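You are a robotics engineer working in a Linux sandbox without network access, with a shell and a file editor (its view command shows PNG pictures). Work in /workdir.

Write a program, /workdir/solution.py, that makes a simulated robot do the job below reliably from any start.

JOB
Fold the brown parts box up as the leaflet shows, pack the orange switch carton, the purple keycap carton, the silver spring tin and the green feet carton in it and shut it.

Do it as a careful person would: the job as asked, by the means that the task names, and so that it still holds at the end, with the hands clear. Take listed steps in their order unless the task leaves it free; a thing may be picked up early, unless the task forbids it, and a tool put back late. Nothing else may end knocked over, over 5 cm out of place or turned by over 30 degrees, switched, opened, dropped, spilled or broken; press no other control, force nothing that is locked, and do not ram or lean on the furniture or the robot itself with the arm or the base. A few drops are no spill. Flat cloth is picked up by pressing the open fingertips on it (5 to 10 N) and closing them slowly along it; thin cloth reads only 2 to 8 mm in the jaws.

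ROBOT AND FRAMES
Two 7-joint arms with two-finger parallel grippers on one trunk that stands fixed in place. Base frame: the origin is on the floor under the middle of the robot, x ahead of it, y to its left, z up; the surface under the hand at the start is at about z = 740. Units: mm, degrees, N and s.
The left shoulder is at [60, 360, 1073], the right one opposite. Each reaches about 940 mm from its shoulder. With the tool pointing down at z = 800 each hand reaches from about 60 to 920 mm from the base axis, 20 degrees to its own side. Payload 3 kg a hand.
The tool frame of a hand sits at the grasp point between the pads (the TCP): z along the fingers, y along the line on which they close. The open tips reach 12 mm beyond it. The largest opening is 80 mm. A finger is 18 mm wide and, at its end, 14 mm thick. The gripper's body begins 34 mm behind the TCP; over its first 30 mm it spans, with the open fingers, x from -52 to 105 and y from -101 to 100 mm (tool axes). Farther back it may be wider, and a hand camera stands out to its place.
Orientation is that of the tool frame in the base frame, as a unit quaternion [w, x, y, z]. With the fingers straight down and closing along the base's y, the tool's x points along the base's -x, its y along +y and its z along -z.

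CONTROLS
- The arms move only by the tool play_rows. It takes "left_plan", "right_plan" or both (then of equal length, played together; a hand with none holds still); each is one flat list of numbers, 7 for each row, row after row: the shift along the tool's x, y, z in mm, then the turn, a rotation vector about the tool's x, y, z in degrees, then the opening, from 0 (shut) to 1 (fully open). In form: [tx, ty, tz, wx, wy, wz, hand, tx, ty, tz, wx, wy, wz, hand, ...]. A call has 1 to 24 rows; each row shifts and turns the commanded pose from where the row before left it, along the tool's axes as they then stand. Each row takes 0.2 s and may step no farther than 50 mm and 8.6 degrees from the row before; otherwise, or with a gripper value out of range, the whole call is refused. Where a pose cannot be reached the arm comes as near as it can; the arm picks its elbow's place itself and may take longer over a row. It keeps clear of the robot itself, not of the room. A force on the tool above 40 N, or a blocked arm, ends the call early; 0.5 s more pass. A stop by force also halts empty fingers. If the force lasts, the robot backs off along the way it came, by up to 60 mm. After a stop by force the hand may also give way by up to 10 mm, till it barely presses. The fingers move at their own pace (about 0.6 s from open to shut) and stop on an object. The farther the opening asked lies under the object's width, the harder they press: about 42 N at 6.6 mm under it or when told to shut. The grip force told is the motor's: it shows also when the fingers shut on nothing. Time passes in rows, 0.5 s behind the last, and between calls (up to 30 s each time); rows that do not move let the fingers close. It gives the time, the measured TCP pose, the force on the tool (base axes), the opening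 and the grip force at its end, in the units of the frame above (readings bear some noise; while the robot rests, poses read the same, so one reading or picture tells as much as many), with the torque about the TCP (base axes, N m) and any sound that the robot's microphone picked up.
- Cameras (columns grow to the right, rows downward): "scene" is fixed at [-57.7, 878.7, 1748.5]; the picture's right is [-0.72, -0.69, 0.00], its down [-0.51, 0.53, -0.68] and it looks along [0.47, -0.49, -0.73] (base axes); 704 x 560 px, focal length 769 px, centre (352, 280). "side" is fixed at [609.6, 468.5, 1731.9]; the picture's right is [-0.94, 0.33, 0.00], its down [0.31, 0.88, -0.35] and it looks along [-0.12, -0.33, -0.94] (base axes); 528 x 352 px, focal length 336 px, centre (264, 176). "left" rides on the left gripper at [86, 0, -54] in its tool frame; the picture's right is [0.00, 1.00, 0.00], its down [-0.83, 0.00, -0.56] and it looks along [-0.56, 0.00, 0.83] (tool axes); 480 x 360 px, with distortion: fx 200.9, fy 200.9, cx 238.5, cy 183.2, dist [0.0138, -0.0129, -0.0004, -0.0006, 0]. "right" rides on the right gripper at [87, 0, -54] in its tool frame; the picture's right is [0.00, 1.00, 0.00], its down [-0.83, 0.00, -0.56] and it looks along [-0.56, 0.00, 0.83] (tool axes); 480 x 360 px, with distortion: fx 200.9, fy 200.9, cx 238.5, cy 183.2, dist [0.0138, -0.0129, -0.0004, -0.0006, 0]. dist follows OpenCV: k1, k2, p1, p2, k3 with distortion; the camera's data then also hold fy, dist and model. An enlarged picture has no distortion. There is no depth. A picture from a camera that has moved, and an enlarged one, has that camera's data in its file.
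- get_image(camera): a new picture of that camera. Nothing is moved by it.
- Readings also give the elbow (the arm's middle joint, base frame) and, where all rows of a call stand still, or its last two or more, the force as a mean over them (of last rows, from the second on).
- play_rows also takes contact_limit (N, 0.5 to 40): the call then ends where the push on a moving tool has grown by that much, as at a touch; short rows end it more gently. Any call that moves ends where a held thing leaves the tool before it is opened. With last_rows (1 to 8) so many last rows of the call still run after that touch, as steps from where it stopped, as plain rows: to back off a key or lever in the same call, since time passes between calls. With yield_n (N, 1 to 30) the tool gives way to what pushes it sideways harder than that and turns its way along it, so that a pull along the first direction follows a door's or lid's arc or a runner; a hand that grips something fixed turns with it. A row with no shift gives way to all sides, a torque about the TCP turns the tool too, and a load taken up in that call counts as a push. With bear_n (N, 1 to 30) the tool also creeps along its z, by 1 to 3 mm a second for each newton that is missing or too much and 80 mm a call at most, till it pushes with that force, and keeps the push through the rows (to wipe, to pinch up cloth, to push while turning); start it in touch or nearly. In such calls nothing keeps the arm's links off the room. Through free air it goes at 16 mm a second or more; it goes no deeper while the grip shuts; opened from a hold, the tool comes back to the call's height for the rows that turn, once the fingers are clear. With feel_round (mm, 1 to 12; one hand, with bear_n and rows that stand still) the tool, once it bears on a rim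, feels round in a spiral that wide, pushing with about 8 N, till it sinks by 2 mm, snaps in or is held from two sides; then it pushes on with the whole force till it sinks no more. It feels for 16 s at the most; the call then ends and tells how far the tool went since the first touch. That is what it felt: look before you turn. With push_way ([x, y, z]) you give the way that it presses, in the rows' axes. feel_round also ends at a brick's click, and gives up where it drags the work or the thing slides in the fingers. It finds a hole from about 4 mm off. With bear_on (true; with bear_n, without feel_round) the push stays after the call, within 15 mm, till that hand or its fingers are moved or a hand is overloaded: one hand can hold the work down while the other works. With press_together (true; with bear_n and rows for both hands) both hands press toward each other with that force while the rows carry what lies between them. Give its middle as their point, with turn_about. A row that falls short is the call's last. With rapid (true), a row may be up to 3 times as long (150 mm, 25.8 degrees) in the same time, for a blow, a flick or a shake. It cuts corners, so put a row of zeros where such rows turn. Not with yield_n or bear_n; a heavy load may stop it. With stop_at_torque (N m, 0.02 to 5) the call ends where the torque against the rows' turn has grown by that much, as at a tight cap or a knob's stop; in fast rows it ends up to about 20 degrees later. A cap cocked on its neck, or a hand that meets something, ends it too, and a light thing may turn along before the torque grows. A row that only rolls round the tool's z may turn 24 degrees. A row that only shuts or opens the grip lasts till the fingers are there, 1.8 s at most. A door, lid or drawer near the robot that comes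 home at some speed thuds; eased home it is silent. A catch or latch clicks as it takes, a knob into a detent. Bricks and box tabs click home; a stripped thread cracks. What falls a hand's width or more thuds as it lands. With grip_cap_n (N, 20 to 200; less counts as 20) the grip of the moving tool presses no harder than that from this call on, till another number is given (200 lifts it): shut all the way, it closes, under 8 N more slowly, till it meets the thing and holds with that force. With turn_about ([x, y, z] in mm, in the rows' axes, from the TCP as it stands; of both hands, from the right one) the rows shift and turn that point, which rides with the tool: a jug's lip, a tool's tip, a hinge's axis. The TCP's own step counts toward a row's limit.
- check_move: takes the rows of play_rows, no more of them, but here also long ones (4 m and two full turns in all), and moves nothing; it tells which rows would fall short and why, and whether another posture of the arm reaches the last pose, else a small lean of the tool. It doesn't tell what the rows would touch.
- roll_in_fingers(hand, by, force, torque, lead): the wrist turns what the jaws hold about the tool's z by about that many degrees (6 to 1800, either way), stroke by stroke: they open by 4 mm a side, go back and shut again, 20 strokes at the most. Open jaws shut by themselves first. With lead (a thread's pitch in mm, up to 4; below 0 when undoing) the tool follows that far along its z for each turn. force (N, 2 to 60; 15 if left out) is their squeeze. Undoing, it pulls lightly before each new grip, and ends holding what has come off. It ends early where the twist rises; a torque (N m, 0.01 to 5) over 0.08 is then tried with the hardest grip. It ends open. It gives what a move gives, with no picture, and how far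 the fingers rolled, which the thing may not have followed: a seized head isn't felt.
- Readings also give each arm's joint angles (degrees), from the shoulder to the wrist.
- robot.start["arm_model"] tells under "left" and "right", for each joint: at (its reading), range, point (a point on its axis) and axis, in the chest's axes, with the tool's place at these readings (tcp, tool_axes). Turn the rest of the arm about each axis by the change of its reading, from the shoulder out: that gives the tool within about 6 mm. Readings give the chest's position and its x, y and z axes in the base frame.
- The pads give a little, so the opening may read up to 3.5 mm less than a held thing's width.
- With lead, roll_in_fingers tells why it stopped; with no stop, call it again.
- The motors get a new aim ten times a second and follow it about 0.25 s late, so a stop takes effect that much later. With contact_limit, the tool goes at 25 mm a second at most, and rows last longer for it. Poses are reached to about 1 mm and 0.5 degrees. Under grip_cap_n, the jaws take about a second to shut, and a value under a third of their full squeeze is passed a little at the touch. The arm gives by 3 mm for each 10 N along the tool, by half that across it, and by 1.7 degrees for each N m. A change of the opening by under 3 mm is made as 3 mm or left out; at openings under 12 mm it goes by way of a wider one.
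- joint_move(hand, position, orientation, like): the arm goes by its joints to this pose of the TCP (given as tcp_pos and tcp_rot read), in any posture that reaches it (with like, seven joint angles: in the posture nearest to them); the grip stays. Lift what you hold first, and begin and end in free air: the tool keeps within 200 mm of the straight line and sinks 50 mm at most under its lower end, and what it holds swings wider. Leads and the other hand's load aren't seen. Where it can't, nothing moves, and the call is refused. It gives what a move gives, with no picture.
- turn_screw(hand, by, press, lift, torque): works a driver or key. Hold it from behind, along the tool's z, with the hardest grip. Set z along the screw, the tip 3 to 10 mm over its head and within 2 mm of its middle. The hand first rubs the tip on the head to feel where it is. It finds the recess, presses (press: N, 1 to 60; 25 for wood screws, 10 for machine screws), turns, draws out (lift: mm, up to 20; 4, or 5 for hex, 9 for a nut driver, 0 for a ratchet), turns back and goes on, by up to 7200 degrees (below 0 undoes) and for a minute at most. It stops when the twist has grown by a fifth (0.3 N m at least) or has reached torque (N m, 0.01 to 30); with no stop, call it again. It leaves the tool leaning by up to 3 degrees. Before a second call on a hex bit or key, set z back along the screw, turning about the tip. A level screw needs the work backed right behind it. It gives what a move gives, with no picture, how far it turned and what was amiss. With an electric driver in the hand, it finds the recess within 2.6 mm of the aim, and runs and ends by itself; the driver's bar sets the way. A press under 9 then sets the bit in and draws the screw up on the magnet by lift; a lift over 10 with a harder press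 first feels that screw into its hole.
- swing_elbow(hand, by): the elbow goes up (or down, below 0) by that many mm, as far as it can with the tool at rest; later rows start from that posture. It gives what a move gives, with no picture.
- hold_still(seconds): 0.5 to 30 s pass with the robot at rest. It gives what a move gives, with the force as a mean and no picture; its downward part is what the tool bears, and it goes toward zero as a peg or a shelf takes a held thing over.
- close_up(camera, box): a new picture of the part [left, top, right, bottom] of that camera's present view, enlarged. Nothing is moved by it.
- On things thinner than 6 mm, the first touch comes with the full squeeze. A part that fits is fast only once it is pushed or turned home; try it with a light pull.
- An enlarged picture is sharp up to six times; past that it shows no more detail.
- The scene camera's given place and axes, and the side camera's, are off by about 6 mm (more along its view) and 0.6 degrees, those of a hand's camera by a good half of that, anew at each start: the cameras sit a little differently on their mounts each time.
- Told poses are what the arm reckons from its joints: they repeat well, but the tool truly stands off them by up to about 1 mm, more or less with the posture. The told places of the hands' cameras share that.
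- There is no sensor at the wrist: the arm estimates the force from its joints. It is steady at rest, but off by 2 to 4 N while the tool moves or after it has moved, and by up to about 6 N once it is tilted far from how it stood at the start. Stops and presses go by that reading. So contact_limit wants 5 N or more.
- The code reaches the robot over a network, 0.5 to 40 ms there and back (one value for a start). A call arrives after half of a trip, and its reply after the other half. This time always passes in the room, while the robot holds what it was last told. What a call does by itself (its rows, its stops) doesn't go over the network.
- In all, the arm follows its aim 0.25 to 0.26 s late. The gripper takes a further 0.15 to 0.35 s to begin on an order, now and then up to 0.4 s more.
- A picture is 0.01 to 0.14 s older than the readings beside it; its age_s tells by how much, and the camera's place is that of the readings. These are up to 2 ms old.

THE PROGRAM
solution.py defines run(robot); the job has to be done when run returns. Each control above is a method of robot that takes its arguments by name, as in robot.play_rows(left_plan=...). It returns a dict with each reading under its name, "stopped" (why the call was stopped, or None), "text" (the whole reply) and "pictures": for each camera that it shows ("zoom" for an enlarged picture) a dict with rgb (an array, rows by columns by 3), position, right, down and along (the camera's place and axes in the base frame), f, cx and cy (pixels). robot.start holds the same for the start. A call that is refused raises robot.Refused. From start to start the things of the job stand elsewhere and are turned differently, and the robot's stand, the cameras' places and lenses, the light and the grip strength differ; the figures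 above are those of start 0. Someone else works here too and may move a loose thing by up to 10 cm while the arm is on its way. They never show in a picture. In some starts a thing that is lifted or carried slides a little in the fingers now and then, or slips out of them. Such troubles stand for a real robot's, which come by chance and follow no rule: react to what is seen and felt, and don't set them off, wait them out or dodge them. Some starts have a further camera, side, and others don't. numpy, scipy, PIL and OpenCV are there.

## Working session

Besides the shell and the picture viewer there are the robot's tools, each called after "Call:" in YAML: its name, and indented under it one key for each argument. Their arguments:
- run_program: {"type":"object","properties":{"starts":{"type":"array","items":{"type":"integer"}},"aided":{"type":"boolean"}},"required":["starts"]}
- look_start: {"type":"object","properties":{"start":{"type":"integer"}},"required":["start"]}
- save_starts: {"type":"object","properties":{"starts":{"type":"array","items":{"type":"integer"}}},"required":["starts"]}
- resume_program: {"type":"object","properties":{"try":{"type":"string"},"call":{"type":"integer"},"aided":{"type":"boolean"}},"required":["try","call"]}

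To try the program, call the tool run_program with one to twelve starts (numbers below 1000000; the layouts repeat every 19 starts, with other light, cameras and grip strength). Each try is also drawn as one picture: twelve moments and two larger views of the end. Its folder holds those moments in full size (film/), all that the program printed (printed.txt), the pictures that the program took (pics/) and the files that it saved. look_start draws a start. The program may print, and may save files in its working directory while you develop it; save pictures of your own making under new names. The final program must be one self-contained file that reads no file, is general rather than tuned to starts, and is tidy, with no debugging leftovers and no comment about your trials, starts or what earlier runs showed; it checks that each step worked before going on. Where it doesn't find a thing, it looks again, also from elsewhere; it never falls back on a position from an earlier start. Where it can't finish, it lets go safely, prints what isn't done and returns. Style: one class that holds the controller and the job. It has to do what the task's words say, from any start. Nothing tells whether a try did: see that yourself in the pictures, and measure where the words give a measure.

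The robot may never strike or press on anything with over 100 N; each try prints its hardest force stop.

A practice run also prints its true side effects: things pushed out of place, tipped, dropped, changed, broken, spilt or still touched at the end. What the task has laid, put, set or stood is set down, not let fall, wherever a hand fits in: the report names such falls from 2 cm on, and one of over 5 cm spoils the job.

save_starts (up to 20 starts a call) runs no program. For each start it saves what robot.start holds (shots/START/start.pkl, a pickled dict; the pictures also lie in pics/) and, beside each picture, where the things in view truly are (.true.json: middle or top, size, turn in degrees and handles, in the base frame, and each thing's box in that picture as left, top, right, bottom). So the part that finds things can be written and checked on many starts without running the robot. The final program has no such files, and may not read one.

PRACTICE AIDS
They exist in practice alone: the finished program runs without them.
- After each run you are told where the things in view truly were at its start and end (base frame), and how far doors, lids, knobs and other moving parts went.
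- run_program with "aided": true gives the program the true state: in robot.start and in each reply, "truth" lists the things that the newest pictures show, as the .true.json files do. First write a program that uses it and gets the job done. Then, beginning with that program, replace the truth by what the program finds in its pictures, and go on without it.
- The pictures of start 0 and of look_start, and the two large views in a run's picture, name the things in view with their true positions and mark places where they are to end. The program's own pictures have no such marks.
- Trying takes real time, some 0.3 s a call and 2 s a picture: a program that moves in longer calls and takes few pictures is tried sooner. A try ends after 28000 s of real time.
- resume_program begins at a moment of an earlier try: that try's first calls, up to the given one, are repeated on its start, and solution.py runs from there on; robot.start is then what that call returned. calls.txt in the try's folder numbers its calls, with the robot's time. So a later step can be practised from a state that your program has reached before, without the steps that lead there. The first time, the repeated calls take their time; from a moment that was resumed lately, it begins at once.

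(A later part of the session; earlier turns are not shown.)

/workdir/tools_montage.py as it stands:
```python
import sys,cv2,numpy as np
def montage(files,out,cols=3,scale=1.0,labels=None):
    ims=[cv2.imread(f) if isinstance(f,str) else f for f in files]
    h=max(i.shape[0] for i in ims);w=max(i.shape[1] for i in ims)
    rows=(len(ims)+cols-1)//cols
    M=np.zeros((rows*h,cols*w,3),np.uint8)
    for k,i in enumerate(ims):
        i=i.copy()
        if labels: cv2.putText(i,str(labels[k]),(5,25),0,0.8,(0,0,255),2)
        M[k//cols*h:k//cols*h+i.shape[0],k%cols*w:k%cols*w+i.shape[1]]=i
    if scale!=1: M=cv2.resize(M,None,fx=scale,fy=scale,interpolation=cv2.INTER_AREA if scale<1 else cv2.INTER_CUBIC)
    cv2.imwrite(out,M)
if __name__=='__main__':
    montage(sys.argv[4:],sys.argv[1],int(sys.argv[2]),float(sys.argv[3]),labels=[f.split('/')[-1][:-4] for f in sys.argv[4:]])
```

```bash
cd /workdir && cat src/c_vision.py src/d_watch.py
```

```text
    # ---------------------------------------------------------------- seeing

    def photograph(self, hand):
        """A picture without distortion, with the parts that the robot hides marked."""
        picture = self.call('get_image', camera=hand)['pictures'][hand]
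        K = np.array([[picture['f'], 0, picture['cx']], [0, picture.get('fy', picture['f']), picture['cy']], [0, 0, 1]])
        rgb = np.asarray(picture['rgb'], np.float32)
        maps = cv2.initUndistortRectifyMap(K, np.asarray(picture.get('dist', np.zeros(5)), float), None, K,
                                           rgb.shape[1::-1], cv2.CV_32FC1)
        view = {'hand': hand, 'K': K, 'eye': vec(*picture['position']),
                'axes': np.array([picture[key] for key in ('right', 'down', 'along')], float),
                'rgb': cv2.remap(rgb, *maps, cv2.INTER_LINEAR, borderMode=cv2.BORDER_REPLICATE)}
        robot = []
        for which in HANDS:
            point, R, opening = self.measured(which)
            parts = gripper(opening)
            if which != hand:
                parts += [block((-55, 110), (-20, 20), (-90, -42)), block((-70, 70), (-70, 90), (-360, -108))]
            robot += [part @ R.T + point for part in parts]
        view['hidden'] = cv2.dilate(self.silhouette(view, robot), np.ones((9, 9), np.uint8)) > 0
        if hand not in self.white:
            self.white[hand] = self.table_colour(view)
        return self.classify(view)

    def classify(self, view):
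        """Add two maps: 'plain' is 1 on the table and 0 on card in any shade, 'card' marks the brown pixels."""
        red, green, blue = np.moveaxis(view['rgb'] / self.white[view['hand']], -1, 0)
        view['plain'] = ((blue - 0.62 * red) / 0.38).astype(np.float32)
        red, green, blue = (cv2.GaussianBlur(c, (0, 0), 0.8) for c in (red, green, blue))
        warmth = (red - blue) / (red + green + blue + 0.05)
        view['card'] = (warmth > 0.065) & (warmth < 0.33) & (green < red) & (green > blue) & (red > 0.12)
        return view

    def table_colour(self, view):
        spots = block(np.arange(400, 760, 6), np.arange(-350, 560, 6), [TABLE])
        rgb = self.sample(view, view['rgb'], spots)[self.visible(view, spots)]
        warmth = (rgb[:, 0] - rgb[:, 2]) / (rgb.sum(1) + 1)
        grey = (warmth > -0.08) & (warmth < 0.1) & (rgb.min(1) > 60)
        if grey.sum() < 100:
            raise Setback('the table is not in view')
        return np.median(rgb[grey & (warmth <= np.percentile(warmth[grey], 70))], 0)

    def to_camera(self, view, points, mount=None):
        mount = self.mount[view['hand']] if mount is None else mount
        return ((points - view['eye']) @ view['axes'].T - mount[:3]) @ rot(mount[3:])

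    def project(self, view, points, mount=None):
        local = self.to_camera(view, points, mount)
        return (local / np.maximum(local[..., 2:], 1e-3)) @ view['K'][:2].T

    @staticmethod
    def lookup(image, pixels, outside=0):
        """An image's values at pixel coordinates of any shape."""
        flat = np.clip(pixels, -9999, 9999).astype(np.float32).reshape(-1, 2)
        rows = np.resize(flat, (len(flat) // 1000 + 1, 1000, 2))
        values = cv2.remap(image.astype(np.float32), rows, None, cv2.INTER_LINEAR, borderValue=outside)
        return values.reshape(-1, *image.shape[2:])[:len(flat)].reshape(pixels.shape[:-1] + image.shape[2:])

    def sample(self, view, image, points):
        return self.lookup(image, self.project(view, points))

    def visible(self, view, points):
        return self.sample(view, ~view['hidden'], points) > 0.99

    def rim(self, view, solid):
        """The corners of a convex solid's outline in a view, as weights of the solid's own corners."""
        depth = self.to_camera(view, solid)[:, 2] - 15
        own = np.eye(len(solid))
        weights = [*own[depth > 0], *((depth[i] * own[j] - depth[j] * own[i]) / (depth[i] - depth[j])
                                      for i in np.flatnonzero(depth > 0) for j in np.flatnonzero(depth <= 0))]
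        if len(weights) < 3:
            return own[:0]
        weights = np.array(weights)
        pixels = self.project(view, weights @ solid).astype(np.float32)
        return weights[cv2.convexHull(pixels, returnPoints=False).ravel()]

    def silhouette(self, view, solids):
        mask = np.zeros(view['rgb'].shape[:2], np.uint8)
        for solid in solids:
            corners = self.rim(view, solid) @ solid
            if len(corners) > 2:
                cv2.fillPoly(mask, [np.round(8 * self.project(view, corners)).astype(np.int32)], 1, shift=3)
        return mask

    def outline(self, view, solids, cover):
        """Spots along the visible outline of solids, as weights of all their corners, and its normals."""
        starts = np.cumsum([0, *map(len, solids)])
        spots, normals = [np.zeros((0, starts[-1]))], [np.zeros((0, 2))]
        for solid, start in zip(solids, starts):
            rim = self.rim(view, solid)
            pixels = self.project(view, rim @ solid)
            for i in range(len(rim)):
                count = round(np.linalg.norm((rim[i] - rim[i - 1]) @ solid) / 4)
                du, dv = pixels[i] - pixels[i - 1]
                if count and np.hypot(du, dv) > 1:
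                    t = (np.arange(count)[:, None] + 0.5) / count
                    spots.append(np.zeros((count, starts[-1])))
                    spots[-1][:, start:start + len(solid)] = rim[i - 1] + (rim[i] - rim[i - 1]) * t
                    normals.append(np.tile(vec(dv, -du) / np.hypot(du, dv), (count, 1)))
        spots, normals = np.vstack(spots), np.vstack(normals)
        across = self.project(view, spots @ np.vstack(solids))[:, None] + normals[:, None] * vec(-3, 2, 4)[:, None]
        free = (self.lookup(self.silhouette(view, solids), across[:, 1:]) < 0.3).all(1)
        free &= (self.lookup(cover, across, outside=1) < 0.01).all(1)
        return spots[free], normals[free]

    def edges(self, image, pixels, normals, reach):
        """How far along each normal the image steps up from about 0 toward 1; NaN where it does not."""
        offsets = np.arange(-reach - 2.5, reach + 2.6, 0.5)
        line = self.lookup(image, pixels[:, None] + normals[:, None] * offsets[:, None], outside=np.nan)
        inside, outside, slope = line[:, :-10], line[:, 10:], line[:, 7:-3] - line[:, 3:-7]
        offsets = offsets[5:-5]
        good = (outside - inside > 0.3) & (inside < 0.45 * outside)
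        merit = np.where(good, np.nan_to_num(slope) * (1 - 0.3 * (offsets / reach) ** 2), 0)
        near = np.abs(offsets - offsets[merit.argmax(1), None]) < 1.1
        weight = np.where(near, np.maximum(np.nan_to_num(slope), 0) ** 3, 0)
        return np.where(merit.max(1) > 0.12, weight @ offsets / (weight.sum(1) + 1e-9), np.nan)

    def fit(self, views, shape, start, spread, image='plain', reaches=(9, 5, 3, 3), mounts=False):
        """Adjust the values of shape(values), a list of convex solids, till its outline lies on the edges.

        With `mounts` the last twelve values are the errors of the two cameras' mounts.
        Gives the values and, for each view, how many outline spots were found and how many looked for.
        """
        def mount(values, view):
            return values[-12:].reshape(2, 6)[list(HANDS).index(view['hand'])] if mounts else None

        start, spread = np.array(start, float), np.array(spread, float)
        values = start.copy()
        for reach in reaches:
            solids = shape(values)
            trials = [(trial, np.vstack(shape(trial))) for trial in values + 0.05 * np.eye(len(values))]
            slopes, misses, tally = [np.zeros((0, len(values)))], [[]], []
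            for view in views:
                spots, normals = self.outline(view, solids, view.get('cover', view['hidden']))
                pixels = self.project(view, spots @ np.vstack(solids))
                miss = self.edges(view[image], pixels, normals, reach)
                found = np.isfinite(miss)
                moves = [((self.project(view, spots[found] @ corners, mount(trial, view)) - pixels[found])
                          * normals[found]).sum(1) / 0.05 for trial, corners in trials]
                slopes.append(np.array(moves).T)
                misses.append(miss[found])
                tally.append(((np.abs(miss[found]) < 1.5).sum(), len(miss)))
            slope, miss, change = np.vstack(slopes), np.concatenate(misses), np.zeros(len(values))
            for scale in (reach / 2, reach / 4, reach / 6):
                weight = 0.4 / (1 + ((miss - slope @ change) / scale) ** 2)
                change = np.linalg.solve(slope.T * weight @ slope + np.diag(spread ** -2),
                                         slope.T @ (weight * miss) + (start - values) / spread ** 2)
            values += change
            if mounts:
                self.mount = dict(zip(HANDS, values[-12:].reshape(2, 6).copy()))
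        return values, np.array(tally)

    def panels(self, box, angle):
        """The corners of all panels in the base frame."""
        placed = {'floor': (rot(Z, box[2]), vec(*box[:2], TABLE))}
        for name, (parent, crease, azimuth, _) in list(PANELS.items())[1:]:
            R, origin = placed[parent]
            fold = rot(heading(azimuth - 90), angle.get(name, 0))
            placed[name] = R @ fold, origin + R @ (crease - fold @ crease)
        return [PANELS[name][3] @ R.T + origin for name, (R, origin) in placed.items()]

    def fit_box(self, views, spread=(6, 6, 3), reaches=(9, 5, 3, 3)):
        """The box's place and the angles of its raised panels, with the tally of the fit."""
        raised = [name for name in CREASES if self.angle[name] > 0]

        def shape(values):
            return self.panels(values, {**self.angle, **dict(zip(raised, values[3:]))})

        values, tally = self.fit(views, shape, [*self.box, *(self.angle[name] for name in raised)],
                                 [*spread, *[4] * len(raised)], reaches=reaches)
        return values[:3], dict(zip(raised, np.maximum(values[3:], 0))), tally.sum(0)

    def mismatch(self, views, angle):
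        """How many pixels tell against the box having these angles."""
        solids = self.panels(self.box, {**self.angle, **angle})
        return sum(((self.silhouette(view, solids) != view['card']) & ~view['hidden']).sum() for view in views)

    def search_box(self, views):
        """Look for the box all over the table, at any turn, by the shadow it would cast from each camera."""
        cell, half = 5, 70
        xs, ys = np.arange(-150, 1300, cell), np.arange(-700, 1100, cell)
        spots = block(xs, ys, [TABLE]).reshape(len(xs), len(ys), 3)
        on_table = (spots[..., 0] > 200) & (spots[..., 0] < 950)
        maps = [((2 * self.sample(view, view['card'], spots) - 1) * self.visible(view, spots) * on_table)
                .astype(np.float32) for view in views]
        best = -np.inf
        centre = vec(520, 200) if self.box is None else self.box[:2]
        for yaw in range(-180, 180, 3):
            score = 0
            for view, seen in zip(views, maps):
                shadow = np.zeros((2 * half + 1, 2 * half + 1), np.uint8)
                for solid in self.panels((*centre, yaw), self.angle):
                    rays = solid - view['eye']
                    cast = (view['eye'] + rays * (TABLE - view['eye'][2]) / rays[:, 2:])[:, :2]
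                    corners = np.round((cast - centre)[:, ::-1] / cell + half).astype(np.int32)
                    cv2.fillPoly(shadow, [cv2.convexHull(corners)], 1)
                pattern = 2.0 * shadow - cv2.dilate(shadow, np.ones((13, 13), np.uint8))
                score = score + cv2.matchTemplate(seen, pattern.astype(np.float32), cv2.TM_CCORR)
            i, j = np.unravel_index(score.argmax(), score.shape)
            if score[i, j] > best:
                best, place = score[i, j], vec(xs[i + half], ys[j + half], yaw)
        return place

    # ---------------------------------------------------------------- keeping track of the box

    def lookout(self, hand, middle=None, camera=90, toward=90, lean=15, offset=(0, 190)):
        """A pose high on the hand's own side from which its camera sees the box; given for the left hand."""
        side = HANDS[hand]
        x, y = np.clip(self.at((0, 45, 0))[:2] if middle is None else middle, (420, 60), (620, 330))
        return vec(x + offset[0], y + side * offset[1], TABLE + 230), tool(side * camera, side * toward, lean), OPEN

    def look(self, **how):
        self.travel({hand: self.lookout(hand, **how) for hand in HANDS}, 130)
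        return [self.photograph(hand) for hand in HANDS]

    def stand_aside(self, hand):
        self.travel({hand: self.lookout(hand, (450, 220), offset=(0, 370))}, 130)

    def survey(self):
        """Find the flat blank, and from it the errors of the cameras' mounts and the free part of the table."""
        for middle in ((520, 200), (520, 200), (460, 60), (600, 330), (600, 60), (460, 330)):
            views = self.look(middle=middle)
            self.box = self.search_box(views)
            for hand in HANDS:
                self.settle(hand)
            views = (self.look() + self.look(camera=180, toward=60, lean=25, offset=(-30, 140))
                     + self.look(camera=0, toward=130, lean=30, offset=(20, 140)))
            values, tally = self.fit(views, lambda values: self.panels(values, self.angle),
                                     [*self.box, *np.zeros(12)], [20, 20, 5, *[4, 4, 4, 0.5, 0.5, 0.5] * 2],
                                     reaches=(14, 9, 6, 4, 3, 3), mounts=True)
            if (tally[:, 0] > 0.6 * tally[:, 1] + 20).all():
                self.box = values[:3]
                self.measure_table(views)
                return
            self.mount = {hand: np.zeros(6) for hand in HANDS}
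        raise Impasse('the flat blank was not found')

    def measure_table(self, views):
        """Where the table's front edge is, and how near the leaflet and the tray come."""
        xs, ys = np.arange(150, 1000, 5), np.arange(-400, 520, 5)
        spots = block(xs, ys, [TABLE]).reshape(len(xs), len(ys), 3)
        taken, blue = np.zeros((2, *spots.shape[:2]), bool)
        for view in views:
            rgb = self.sample(view, view['rgb'], spots) / self.white[view['hand']]
            warmth = (rgb[..., 0] - rgb[..., 2]) / (rgb.sum(-1) + 0.05)
            own = cv2.dilate(self.silhouette(view, self.panels(self.box, self.angle)), np.ones((9, 9), np.uint8))
            seen = self.visible(view, spots) & (self.sample(view, own, spots) == 0)
            taken |= seen & ((np.abs(warmth) > 0.08) | (rgb.max(-1) < 0.35))
            blue |= seen & (warmth < -0.15) & (rgb[..., 2] > 0.2)
        taken, blue = (cv2.morphologyEx(m.astype(np.uint8), cv2.MORPH_OPEN, np.ones((3, 3))) > 0 for m in (taken, blue))
        across = (taken & ~blue)[:, (ys > 40) & (ys < 400)].T
        self.edge = np.percentile([xs[row & (xs < 480)].max(initial=150) for row in across], 75)
        self.leaflet = np.percentile([xs[row & (xs > self.edge + 400)].min(initial=1000) for row in across], 15) - 25
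        self.tray = ys[blue[(xs > self.edge) & (xs < self.leaflet)].any(0) & (ys < 200)].max(initial=-100)

    def inspect(self, worked=()):
        """Look at the box from both sides and update its place and its angles, above all those just worked on."""
        for middle in (None, None, (520, 200), (460, 60), (600, 330)):
            views = self.look(middle=middle)
            for attempt in range(3):
                if attempt == 1:
                    self.box = self.search_box(views)
                self.box = self.fit_box(views, (15, 15, 6), (16, 10, 6, 3))[0]
                for name in worked if attempt < 2 else CREASES:
                    self.angle[name] = min(range(0, 121, 5), key=lambda a: self.mismatch(views, {name: a})
                                           + abs(a - self.angle[name]))
                self.box, angle, (found, sought) = self.fit_box(views, reaches=(5, 3, 3))
                if found > 0.7 * sought + 40:
                    self.angle.update(angle)
                    for hand in HANDS:
                        self.settle(hand)
                    return
        raise Impasse('the box was lost from sight')

    def approach(self, hand, pose, height=88):
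        """Go over a box-frame pose and, before a step first touches the box, make sure that it has not moved."""
        self.hover(hand, pose, height)
        if self.untouched:
            box, _, (found, sought) = self.fit_box([self.photograph(which) for which in HANDS], (2, 2, 0.7))
            if found < 0.4 * sought or np.linalg.norm(box - self.box) > 3:
                raise Setback('the box has moved')
            self.untouched = False

    def achieve(self, what, done, work, tries=4):
        """Repeat a step, which gives the panels it works on, until the box is seen to be as `done` asks."""
        for _ in range(tries):
            if done():
                return
            before, self.untouched = dict(self.angle), True
            try:
                work()
            except Setback as why:
                print(f'{what}: {why}')
                self.let_go()
            self.inspect([name for name in CREASES if self.angle[name] != before[name]])
        if not done():
            raise Impasse(f'could not {what}')

    def let_go(self):
        """Open the fingers where they are and lift both hands clear, the left one first."""
        for hand in HANDS:
            for by, opening in ((0, max(self.width(hand), min(OPEN, self.width(hand) + 14))), (15, None), (70, None)):
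                try:
                    if self.aim[hand][0][2] < TABLE + 225 or not by:
                        self.nudge(hand, by * Z, opening, step=10)
                except Setback as why:
                    print(f'while letting go: {why}')
            self.resync(hand)
```

```bash
cd /workdir && cat src/e_fold.py; cat dev/wrap.py m.sh lg.sh vt.py
```

```text
    # ---------------------------------------------------------------- holding and moving the box

    def strain(self, hand, pose):
        """How near a base-frame pose comes to the limits of the arm; over 0 it is hardly within them."""
        reach = np.linalg.norm(pose[0] - 310 * pose[1][:, 2] - vec(60, 360 * HANDS[hand], 1073))
        return max(reach - 780, 300 - reach, 3 * (abs(self.wrist(hand, pose)[2]) - 155))

    @staticmethod
    def pinning(x, y):
        """The pose in which the fingertips touch the flat card at (x, y), leaning away from its middle."""
        outward = 0 if x > 0 else 180
        return tip((x, y, CARD + 2.2), tool(outward, outward, 15), 48)

    def pin(self, hand, pose):
        self.approach(hand, pose)
        self.move(hand, [shifted(pose, 4 * Z)])
        self.move(hand, [shifted(pose, -0.5 * Z)], 1)
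        self.move(hand, [shifted(pose, -10 * Z)], 2)

    def unpin(self, hand, height=88):
        self.nudge(hand, 14 * Z, step=3)
        self.rise(hand, height)

    @staticmethod
    def on_side(s, tilt, y=0, lean=0, camera=270):
        """The pose that pinches the side wall at s, which stands at the angle `tilt`."""
        out, up = 25 * circle(tilt)
        return tip((s * (96.5 + out), y, CARD / 2 + up), rot(Y, s * (90 - tilt)) @ tool(camera, 90, lean), 0)

    @staticmethod
    def on_front(camera=0):
        return tip((0, -58.2, 27), tool(camera), 0)

    def pinch(self, hand, pose, thickness=CARD, opening=48, press=0):
        """Come down along the fingers round a wall, grip it and press it down by `press`."""
        back = shifted(pose, -35 * pose[1][:, 2], opening)
        self.approach(hand, back)
        self.move(hand, [back, shifted(pose, 0, opening)], 25)
        self.move(hand, [pose])
        if not max(0.6, thickness - 4) < self.width(hand) < thickness + 4:
            raise Setback('the fingers missed the card')
        if press:
            self.move(hand, [shifted(pose, -press * Z)], 1.5)

    def unpinch(self, hand, opening=40, press=0):
        if press:
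            self.nudge(hand, press * Z)
        self.nudge(hand, opening=opening)
        self.nudge(hand, -40 * self.aim[hand][1][:, 2])
        self.rise(hand)

    def is_at(self, place):
        return np.abs(self.box[:2] - place[:2]).max() < 15 and abs(wrap(self.box[2] - place[2])) < 6

    def slide(self, place, grips, thickness):
        """Slide the box toward a place by the (hand, pose) that gets it farthest, clear of leaflet and tray."""
        middle = vec(0, 45, 0)
        a, b = self.at(middle), self.at(middle, place)
        stations = []
        for t in np.linspace(0, 1, 31):
            yaw = self.box[2] + t * wrap(place[2] - self.box[2])
            box = vec(*(a + (b - a) * t - rot(Z, yaw) @ middle)[:2], yaw)
            corners = np.vstack(self.panels(box, self.angle))
            dodge = vec(min(0, self.leaflet - corners[:, 0].max()), max(0, self.tray + 12 - corners[:, 1].min()), 0)
            stations.append(box + dodge * min(1, 6 * t))

        def within_reach(grip):
            hand, pose = grip
            return list(itertools.takewhile(lambda box: self.strain(hand, self.to_base(pose, box)) < 0, stations))

        hand, pose = grip = max(grips, key=lambda grip: len(within_reach(grip)))
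        way = within_reach(grip)
        if len(way) < 2:
            raise Impasse('the box is out of reach')
        self.stand_aside(other(hand))
        self.pinch(hand, pose, thickness)
        self.play({hand: [self.to_base(shifted(pose, 3 * Z), box) for box in way]}, 15)
        self.box = way[-1]
        self.unpinch(hand, press=-3)

    def slide_by_side(self, place):
        sides = [(name, s) for name, s in (('left', -1), ('right', 1)) if self.angle[f'{name} side'] > 60]
        self.slide(place, [(hand, self.on_side(s, self.angle[f'{name} side'], camera=camera))
                           for name, s in sides for hand in (name, other(name)) for camera in (270, 90)], CARD)

    def slide_by_front(self, place):
        self.slide(place, [(hand, self.on_front(camera)) for hand in ('right', 'left') for camera in (0, 180)], 10)

    # ---------------------------------------------------------------- folding

    def stand_up(self, names):
        """Raise and crease one of these flat panels, with the hands in the roles that give them most room."""
        def room(role):
            name, worker, camera = role
            s, y, length = self.layout(name)
            edge = vec(s * (abs(PANELS[name][1][0]) + length), y, 0)
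            outward = 90 - 90 * s
            work = [self.to_base(pose) for pose in (pad(edge + s * 45 * X, tool(camera), OPEN, outward),
                                                    tip(edge, tool(outward, outward, 15), 0),
                                                    tip((s * 75, y, 25), tool(outward, outward, 15), 0))]
            hold = [self.to_base(self.pinning(-s * x, y)) for x in (68, 30)]
            arms = [np.linspace((60, 360 * HANDS[hand]), (pose[0] - 310 * pose[1][:, 2])[:2], 20)
                    for hand, pose in ((worker, work[2]), (other(worker), hold[1]))]
            apart = np.linalg.norm(arms[0][:, None] - arms[1], axis=2).min()
            strain = max([self.strain(worker, pose) for pose in work] + [self.strain(other(worker), p) for p in hold])
            landing = self.at(edge + s * 20 * X)
            crowded = max(0, self.edge + 10 - landing[0], self.tray + 15 - landing[1], landing[0] + 60 - self.leaflet)
            return (apart - 10 * max(0, strain) - 0.1 * max(strain, -100) - 10 * crowded + 2 * self.angle[name]
                    - 60 * self.tried.count(role[:2]) - 0.1 * abs(self.wrist(worker, work[0])[2]))

        name, worker, camera = max(itertools.product(names, HANDS, (270, 90)), key=room)
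        self.tried.append((name, worker))
        s, y, length = self.layout(name)
        holder, flat = other(worker), self.angle[name] < 28
        self.hover(worker, tip((s * 230, y, 0), tool(camera if flat else 90 - 90 * s), OPEN), 130)
        if flat:
            self.pin(holder, self.pinning(-s * 68, y))
            self.angle[name] = 42
            self.lift_edge(worker, name, camera)
            self.unpin(holder, 30)
        self.pin(holder, self.pinning(-s * 30, min(y, 170)))
        self.angle[name] = 81 if 'side' in name else 90
        self.crease(worker, name)
        self.unpin(holder)

    @staticmethod
    def layout(name):
        """For a side or a wing: the sign of its X, the Y at which it is worked, and its length."""
        _, crease, _, corners = PANELS[name]
        return np.sign(crease[0]), 0 if 'side' in name else 182, 49.2 if 'side' in name else 40.7

    def lift_edge(self, hand, name, camera):
        """Press a pad against the edge of a flat panel and carry the edge up round its crease, twice."""
        s, y, length = self.layout(name)
        outward, crease = 90 - 90 * s, vec(PANELS[name][1][0], y, 0)

        def at(out, up, lean=2.5, opening=OPEN):
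            return pad(crease + vec(s * out, 0, up), tool(camera, outward, lean), opening, outward)

        def arc(radius, angles, **how):
            return [at(radius * circle(a)[0], table + radius * circle(a)[1], **how) for a in angles]

        self.hover(hand, at(length + 45, 0))
        self.move(hand, [at(length + 6, 15), at(length + 6, 5)])
        self.move(hand, [at(length + 6, -1.5)], 1)
        table = self.lag(hand)[2] - 1.5
        radius = length - 4.5
        self.move(hand, [at(length + 6, table - 1), at(radius, table - 1)], 1)
        radius -= np.clip(1.3 * (4.8 - s * self.lag(hand)[0]), 0, 4)
        self.move(hand, [at(radius, table + up) for up in (-1, -1, 1, 3)] + arc(radius, range(8, 41, 4)), 5)
        narrow = {'lean': 6, 'opening': 44}
        self.move(hand, [at(length + 7, 30)] + [at(length + 7, up, **narrow) for up in (30, 30, 8)], 8)
        radius = length - 5.5
        self.move(hand, [at(out, table + 3, **narrow) for out in (length + 6, length, radius)]
                  + arc(radius, range(8, 81, 4), **narrow), 3)
        self.wait(4)
        self.move(hand, arc(radius + 3, (70, 60, 50), **narrow) + [at(length + 5, 0.7 * length, **narrow)], 8)
        self.hover(hand, at(length + 70, 0, opening=0))

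    def crease(self, hand, name):
        """Push a raised panel well past upright and hold it there, so that it springs back to upright."""
        s, y, length = self.layout(name)
        radius, peak = (37, 140) if 'side' in name else (31, 154)
        out, crease = s * X, vec(PANELS[name][1][0], y + 4, CARD / 2)
        R = tool(90 - 90 * s, 90 - 90 * s, 15)

        def swing(angles):
            return [against(crease + radius * (c * out + n * Z), n * out - c * Z, R) for c, n in map(circle, angles)]

        start = against(crease + (length + 2) * out + 0.4 * length * Z, out, R)
        self.hover(hand, shifted(start, 60 * out))
        self.move(hand, [shifted(start, 10 * out + 25 * Z), start])
        self.move(hand, swing(np.linspace(38, peak, 16)), 6)
        self.wait(7)
        self.move(hand, swing(np.linspace(peak, 75, 10)), 10)
        self.rise(hand)

    def fold_ears(self, side):
        """Pinch each ear of a side and turn it in round its crease, while the other hand holds the other side."""
        s, holder = -HANDS[side], other(side)
        c, n = circle(83)
        up, inward = vec(s * c, 0, n), vec(-s * n, 0, c)

        def at(t, angle, opening=0, back=0):
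            along = t * Y * circle(angle)[0] + inward * circle(angle)[1]
            R = np.column_stack([-along, np.cross(up, along), -up])
            return tip(vec(s * 96.5, t * 58, CARD / 2) + 39 * along + (32 + back) * up, R, opening)

        self.pinch(holder, self.on_side(-s, 77), press=3)
        for t, name in ((-1, f'{side} front ear'), (1, f'{side} back ear')):
            start = self.angle[name]
            if start < 65:
                self.pinch(side, at(t, start), opening=32)
                self.angle[name] = 85
                self.move(side, [at(t, a) for a in np.linspace(start, 145, 19)[1:]])
                self.wait(8)
                self.move(side, [at(t, a) for a in np.linspace(145, 85, 9)[1:]])
                self.unpinch(side, 28)
        self.unpinch(holder, press=3)

    def start_front_wall(self):
        """Tip the box over its front crease for a while, so that the front wall stands up a little after."""
        pose = self.on_side(1, 88, lean=20)
        crease = PANELS['front wall'][1]
        way = [(crease + rot(X, a) @ (pose[0] - crease), rot(X, a) @ pose[1], 0) for a in np.linspace(0, 59, 13)]
        self.pinch('right', pose)
        self.angle['front wall'] = 30
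        self.move('right', way[1:], 20)
        self.wait(8)
        self.move('right', way[-2::-1], 20)
        self.unpinch('right')

    def lock_front_wall(self):
        """Roll front wall, wall top and inner wall over the ears with one finger, then squeeze the tabs home."""
        def straddle(y, z, opening, lean=0):
            return pad((50, y, z), tool(0, 270, lean), opening, 90)

        def rolled(total, off=0):
            def way(angle):
                return circle(180 - angle)

            wall = np.interp(total, [28, 60, 100, 130, 150], [28, 48, 70, 84, 89])
            radius = np.interp(total, [28, 60, 100, 130, 160, 190, 215, 270], [26, 33, 36, 32, 31, 34, 39, 41])
            lean, normal = np.interp(total, [190, 250], [25, 0]), -way(total + 90)
            y, z = (vec(-61.5, 1.5) + 49.3 * way(wall) + 6.7 * way((wall + total) / 2) + radius * way(total)
                    + normal * (off + 1.5 + max(0, -13.5 * circle(lean) @ normal)))
            return straddle(y, z, 48 if total < 190 else min(48, (y + 65) / circle(lean)[0]), lean)

        bent = min(230, sum(self.angle[name] for name in ('front wall', 'wall top', 'inner wall')))
        self.pinch('left', self.on_side(-1, 88, y=10, lean=30), press=3)
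        entry = [straddle(y, 32, 48, 25) for y in (-180, -160)] if bent < 50 else [rolled(bent, 25), rolled(bent, 8)]
        self.approach('right', entry[0], 88 if bent < 50 else 130)
        self.angle.update({'front wall': 89.5, 'wall top': 76, 'inner wall': 103, 'left side': 89, 'right side': 89})
        self.clicks = 0
        self.move('right', entry)
        self.move('right', [rolled(total) for total in range(max(40, int(bent)), 246, 5)], 5, may_lose=True)
        for depth in (0, 2, 4):
            for pose in (straddle(-40, 9, 26), straddle(-43, 6, 22), straddle(-58, 4, 0), straddle(-53, 2 - depth, 10)):
                self.move('right', [pose] * 4, 3, may_lose=True)
            if self.clicks > 1:
                break
        self.move('right', [straddle(-44, 14, 28)], 4, may_lose=True)
        self.unpinch('left', press=3)
        self.hover('left', self.to_box(self.lookout('left')))
        self.rise('right')

    @staticmethod
    def on_lid(back, lid, along=113):
        """The point so far along the lid when back wall and lid are folded by these angles."""
        return vec(0, *(vec(61.5, 1.5) + 49 * circle(back) + along * circle(back + lid)))

    def crease_flap(self):
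        """Tip the box so that the flap is in the air, take it between the fingers and turn it over."""
        grip, nose = self.on_front(), vec(0, -63, 0)

        def tipped(t, point):
            return nose + rot(X, 50 * t) @ (point - nose) + 75 * min(1, 1.3 * t) * Z

        def carry(t):
            return tipped(t, grip[0]), rot(X, 50 * t) @ grip[1], 0

        def bite(t, lid, flap, opening=0, back=0, span=161):
            crease = tipped(t, vec(-45, 61.5, 1.5)) + span * vec(0, *circle(lid))
            return tip(crease + (24 + back) * vec(0, *circle(flap)), tool(180, 90, 90 - flap), opening)

        lid = 47.5 + self.angle['back wall'] + 0.7 * self.angle['lid']
        flap = 47 + sum(self.angle[name] for name in ('back wall', 'lid', 'lid flap'))
        self.stand_aside('left')
        self.pinch('right', grip, 10, 40)
        self.angle.update({'back wall': 11, 'lid': 7, 'lid flap': 60})
        self.move('right', [carry(t) for t in np.linspace(0, 1, 12)[1:]], 20)
        way = np.linspace(1, 0, 14)[1:]
        self.hover('left', bite(1, lid, flap, OPEN, 70, 162), 330)
        self.move('left', [bite(1, lid, flap, OPEN, back, 162) for back in (70, 0)], 20)
        self.move('left', [bite(1, lid, flap, span=162)])
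        if self.width('left') < 0.6:
            self.move('left', [bite(1, lid, flap, OPEN, back, 162) for back in (0, 0, 0, 70)])
            self.stand_aside('left')
            self.move('right', [carry(t) for t in way], 20)
            raise Setback('the fingers missed the flap')
        self.play({'right': [self.to_base(carry(t)) for t in way],
                   'left': [self.to_base(bite(t, 62 + (lid - 62) * t, 90 + (flap - 90) * t)) for t in way]}, 48)
        self.wait(4)
        self.move('left', [bite(0, a, np.interp(a, [8, 25], [115, 90])) for a in np.linspace(58, 8, 14)])
        self.wait(5)
        self.move('left', [bite(0, a, np.interp(a, [8, 16], [115, 80])) for a in np.linspace(9, 16, 6)])
        self.unpinch('left')
        self.unpinch('right')

    def fold(self):
        def standing(*names, least):
            return lambda: all(self.angle[name] > least for name in names)

        def bring(place, slide):
            self.achieve('slide the box into place', lambda: self.is_at(place), lambda: slide(place))

        sides = ['left side', 'right side']
        place = vec(min(max(490, self.edge + 175), self.leaflet - 265), max(200, self.tray + 180), -90)
        self.achieve('raise a side', lambda: max(self.angle[name] for name in sides) > 70,
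                     lambda: self.stand_up(sides), 6)
        for name in sides:
            bring(place, self.slide_by_side)
            self.achieve(f'raise the {name}', standing(name, least=70), lambda: self.stand_up([name]))
        for side in HANDS:
            bring(place, self.slide_by_side)
            self.achieve(f'fold the {side} ears in', standing(f'{side} front ear', f'{side} back ear', least=64),
                         lambda: self.fold_ears(side))
        self.achieve('start the front wall', standing('front wall', least=22), self.start_front_wall)
        bring(place, self.slide_by_side)
        self.achieve('lock the front wall', standing('front wall', 'inner wall', least=80), self.lock_front_wall)
        for name in ('left lid wing', 'right lid wing'):
            bring(vec(max(455, self.edge + 85), max(180, self.tray + 175), -90), self.slide_by_front)
            self.achieve(f'raise the {name}', standing(name, least=84), lambda: self.stand_up([name]))
        bring(vec(max(500, self.edge + 140), max(150, self.tray + 135), -25), self.slide_by_front)
        self.achieve('crease the flap', standing('lid flap', least=40), self.crease_flap)


# ---- development wrapper
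import builtins, pickle, sys, traceback
np.set_printoptions(precision=1, suppress=True, linewidth=200)
LOG = open('log.txt', 'w')
def print(*a): builtins.print(f'#{D.n if D else 0}', *a, file=LOG, flush=True)
D = None
def short(n): return ''.join(w[0] for w in n.split()) if ' ' in n else n
class Dev(BoxPacker):
    n = 0; k = 0
    def call(s, control, **a):
        s.n += 1; r = super().call(control, **a)
        if r.get('heard'): print('HEARD', r['heard'])
        if control == 'get_image':
            for t in r.get('truth', []):
                name = t['name'].replace('brown parts box ', ''); old = s.T.get(name)
                if old and 'now' not in t and 'brown' not in t['name'] and np.linalg.norm(vec(*t['centre']) - old['centre']) > 6: print('MOVED', name, old['centre'], t['centre'], t.get('yaw'), t.get('tilt'))
                s.T[name] = t
        return r
    def true_box(s):
        b = s.T.get('brown parts box')
        if not b: return vec(0, 0, 0), {}
        return vec(*b['centre'][:2], b['yaw']), {n: s.T[n]['now'] for n in CREASES if n in s.T}
    def photograph(s, hand):
        v = super().photograph(hand); s.k += 1; s.last_k = s.k
        keep = {k: (v[k].round().astype('u1') if k == 'rgb' else v[k]) for k in ('hand', 'K', 'eye', 'axes', 'rgb', 'hidden')}
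        pickle.dump((keep, s.T, s.state()), open(f'v{s.k:03d}.pkl', 'wb'))
        return v
    def state(s): return {k: v for k, v in vars(s).items() if k not in ('robot', 'readings', 'T')}
    def report(s, t):
        b, a = s.true_box(); e = s.box - b; e[2] = wrap(e[2])
        ch = [f"{short(n)}={a[n]:.0f}/{s.angle[n]:.0f}" for n in a if abs(a[n] - s.shown.get(n, 0)) > 3 or abs(a[n] - s.angle[n]) > 8]
        s.shown = {**s.shown, **a}
        print(f"t{s.readings['time']:.0f} v{s.k} {t} box {s.box} err {e} {s.tal}", *ch)
    def fit_box(s, *a, **k):
        r = super().fit_box(*a, **k); s.tal = r[2]; s.fitted = r[0]; return r
    def survey(s):
        super().survey(); s.report('survey'); print('table', s.edge, s.leaflet, s.tray, 'mount', s.mount['left'], s.mount['right'])
    def inspect(s, *a):
        super().inspect(*a); s.report('insp')
        open('states.txt', 'a').write(f'{s.n} ' + repr({k: getattr(s, k) for k in KEEP}).replace('np.float64', 'float').replace('np.int64', 'int').replace('\n', '') + '\n')
    def approach(s, hand, *a, **k):
        u = s.untouched
        try: super().approach(hand, *a, **k)
        finally:
            d = s.fitted - s.box
            if u and (s.tal[0] < .6 * s.tal[1] or np.linalg.norm(d) > 1.5): print('  appr', hand[0], f'v{s.k}', d, s.tal)
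    def pinch(s, hand, *a, **k):
        try: super().pinch(hand, *a, **k)
        finally:
            if VERB: print('  pinch', hand[0], s.width(hand), s.lag(hand))
    def lift_edge(s, hand, name, camera):
        print('  lift', hand, name, camera); super().lift_edge(hand, name, camera)
    def play(s, ways, *a, **k):
        super().play(ways, *a, **k)
        for h in ways:
            p, R, _ = s.measured(h); e = np.linalg.norm(rotvec(R.T @ s.aim[h][1])); d = p - s.aim[h][0]
            if e > 2.5 or np.linalg.norm(d[:2]) > 7 or not -5 < d[2] < 14: print('  OFF', h[0], sys._getframe(2).f_code.co_name, d, f'{e:.1f}')
KEEP = ('box', 'angle', 'mount', 'white', 'edge', 'leaflet', 'tray')
VERB = 0
def start(robot, state=None):
    global D
    D = Dev(robot); D.T = {}; D.shown = {}; D.tal = ''
    if state: vars(D).update(eval(state, {'array': np.array, 'float32': np.float32}))
    return D
#!/bin/bash
# m.sh "python body of run()"  -> dev build
cat src/*.py dev/wrap.py > solution.py; printf 'def run(robot):\n    %s\n' "$1" >> solution.py; python3 -m py_compile solution.py
#!/bin/bash
for d in $(ls -d runs/* | sort -t/ -k2 -n | tail -${1:-1}); do echo "== $d"; cut -c1-${2:-150} $d/log.txt; tail -2 $d/printed.txt | cut -c1-200; done
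"""offline vision test helpers"""
import json,glob,pickle,numpy as np,cv2,time
np.set_printoptions(precision=1,suppress=True,linewidth=200)
exec(''.join(open(f).read() for f in sorted(glob.glob('src/*.py'))))
class Fake:
    class Refused(Exception): pass
    def __init__(s,st): s.start=st
    def get_image(s,camera): return s.start
def draw(b,v,solids,scale=2,cover=None):
    im=cv2.resize(v['rgb'].clip(0,255).astype('u1')[...,::-1].copy(),None,fx=scale,fy=scale,interpolation=cv2.INTER_CUBIC)
    im[cv2.resize(v['hidden'].astype('u1'),None,fx=scale,fy=scale)>0]//=2
    sp,n=b.outline(v,solids,v.get('cover',v['hidden'])); px=b.project(v,sp@np.vstack(solids)); m=b.edges(v[cover or 'plain'],px,n,3)
    for p,e in zip(px,m): cv2.circle(im,tuple(np.round(((p+.5)*scale-.5)*8).astype(int)),10,(0,255,0) if abs(e)<1.5 else (0,0,255),-1,shift=3)
    return im
from tools_montage import montage
class B2(BoxPacker):
    def __init__(s): pass
def load(run,k):
    d=glob.glob(f'runs/{run:03d}_start*')[0] if isinstance(run,int) else run
    v,T,st=pickle.load(open(f'{d}/v{k:03d}.pkl','rb')); b=B2(); vars(b).update(st); v['rgb']=v['rgb'].astype('f4'); b.T=T
    b.classify(v); return b,v
def truth(b):
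    t=b.T['brown parts box']; return vec(*t['centre'][:2],t['yaw']),{n:b.T[n]['now'] for n in CREASES if n in b.T}
def show(run,ks,cols=2,sc=.75,fit=True):
    ims=[]
    for k in ks:
        b,v=load(run,k)
        if fit: b.box,a,t=b.fit_box([v],(1,1,.3),(5,3,3)); b.angle.update(a)
        ims.append(draw(b,v,b.panels(b.box,b.angle)))
    montage(ims,'tmp/a.png',cols,sc,list(ks))
```

```bash
cd /workdir; ./lg.sh 1 200; cat dev/e36.py
```

```text
== runs/064_start4
#15 t18 v8 survey box [554.7 133.5 -78.3] err [ 0.7 -0.5 -0.3] 
#15 table 295.0 870.0 -75 mount [1.2 0.8 3.7 0.4 0.2 0.1] [-1.7  0.9 -0.8  0.3 -0.1  0.4]
#23   lift left left side 270
#53 t100 v12 insp box [556.  133.1 -78.5] err [ 0.  -0.9  0.5] [760 760] ls=81/85
#59   pinch l 2.7 [-0.2  0.2  0.1]
#70 t123 v16 insp box [491.2 199.2 -89.7] err [0.2 0.2 0.3] [727 766]
#77   lift right right side 270
#107 t199 v20 insp box [492.4 199.8 -89.5] err [ 0.4 -0.2  0.5] [755 807] rs=81/82
#113   pinch r 2.7 [-0.1  0.2  2.9]
#116   pinch l 2.3 [-0.   0.1 -0.2]
#125   pinch l 2.3 [-0.1  0.7  0.9]
#140 t259 v24 insp box [491.5 199.1 -89.3] err [ 0.5 -0.9 -0.3] [793 793] lfe=85/86 lbe=85/85 rs=77/79
#146   pinch l 2.7 [0.2 1.  2.1]
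#149   pinch r 2.3 [-0.   0.3 -0.5]
#158   pinch r 2.3 [0.2 0.3 0.9]
#173 t320 v28 insp box [492.  198.7 -88.9] err [-0.  -0.3  0.1] [762 797] ls=77/80 rs=81/82 rfe=85/86 rbe=85/85
#178   pinch r 2.7 [-0.5 -0.  -0.1]
#189 t349 v32 insp box [491.2 198.4 -88.8] err [ 0.2 -0.6  0.2] [599 771] fw=30/31
#195   pinch l 2.7 [-0.2  0.8  3.2]
#204 HEARD click, click
#216 t394 v36 insp box [492.  198.  -88.5] err [-0.   0.   0.5] [809 815] fw=30/90 wt=81/75 iw=98/105 ls=89/92 lfe=90/82 rs=89/90 rfe=90/82
#222   pinch r 9.4 [-0.1  0.2 -0.2]
#233 t415 v40 insp box [456.3 181.3 -89.8] err [ 0.3 -0.7  0.2] [813 813] fw=90/90 lfe=90/81
#240   lift left left lid wing 270
#270 t488 v44 insp box [457.1 180.7 -89.7] err [ 0.1 -0.3  0.3] [824 825] lfe=90/81 llw=91/94 rfe=90/81
#277   lift right right lid wing 270
#307 t564 v48 insp box [457.7 181.3 -89.6] err [ 0.7 -0.7  0.4] [834 835] lfe=90/81 rfe=90/81 rlw=90/93
#311   appr r v50 [ 0.5  1.7 -0.1] [479 506]
#313   pinch r 9.4 [ 0.6 -0.   0.1]
#324 t586 v52 insp box [499.  151.2 -24.9] err [1.  0.2 0.1] [873 914] wt=80/71
#330   pinch r 9.4 [-0.5 -0.3  0. ]
#350 t637 v56 insp box [498.5 151.4 -24.6] err [ 0.5 -0.6  0.4] [820 954] wt=79/68 lid=12/12 lf=59/60
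def run(robot):
    d=S(robot); d.box_from_truth(); d.only=('wing','lid','back wall'); d.open={'left':.5,'right':.3}
    h='right'; k='left'; Rr=d.T(270,270,45); XR=52; XL=-22
    g=lambda y,z: d.tip(h,(97,y,z),Rr,(8.75,0,12),1)
    d.hop(h,g(-58,62)); d.play({h:[g(-58,62),g(-58,54)]},step=20); d.play({h:[g(-58,45)]},step=1.5)
    R=d.T(270,90,45); f=lambda y,z: d.tip(k,(XL,y,z),R,(8.75,0,12),.4)
    d.hop(k,f(280,24)); d.play({k:[f(280,24)]}); d.play({k:[f(203,24)]},step=10)
    K=np.array([(10,5,92,45),(30,10,92,50),(55,14,92,55),(78,16,80,55),(88,24,62,55),(89,40,55,55),(89,52,55,55)])
    d.play({k:[d.onlid(k,*(a+(b-a)*t),XL,dn=2) for a,b in zip(K,K[1:]) for t in np.linspace(0,1,6)[1:]]},step=12)
    d.play({h:[g(-58,56),g(-105,58),g(-140,100)]},step=10)
    L=lambda a,l=55,dn=3: (*d.onlid(k,89.5,a,55,l,XL,dn)[:2],1)
    def p(y,z,lean=30):
        R=d.T(0,270,lean); sg=np.sign((d.B.T@R)[1,1]); return d.tip(h,(XR,y,z),R,(0,-sg*28,12),.7)
    c=lambda a5,a6,off=1.5: p(*np.maximum(d.chain(89.5,a5,a6,r=33,off=off)[1:],(-999,62)))
    d.play({h:[p(-150,140)]}); d.play({k:[L(a) for a in (56,60)]},step=6); d.ang('60')
    d.play({h:[c(61.5,60,25),c(61.5,60,6)]},step=15); d.play({h:[c(61.5,a) for a in range(60,86,5)]},step=4); d.ang('a')
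    d.play({h:[c(61.5,a) for a in range(90,121,5)]},step=4,say='pushed'); d.ang('pushed')
    ts=np.linspace(0,1,7)[1:]
    d.play({h:[c(61.5+9*t,120-3*t) for t in ts],k:[L(60+9*t) for t in ts]},step=6); d.ang('70')
    d.play({k:[L(72,53),L(74,51)]},step=4,say=''); d.ang('74')
    d.play({h:[p(-48,62),p(-62,68),p(-90,110),p(-160,140)]},step=8); d.ang('off')
    d.play({k:[L(80,42),L(84,38),L(88,35),L(91,35)]},step=4,say='shut'); d.ang('shut')
    d.play({k:[L(91,35,7)]},step=1,say='press'); d.wait(8); d.ang('pressed')
    d.go(k,d.cmd[k][0]+20*Z,step=2); d.ang('off'); d.rise(k,200); d.park(k); d.park(h); d.wait(10); d.see('end',update=False,size=150,at=(0,0,40)); d.wait(30); d.ang('end')
```

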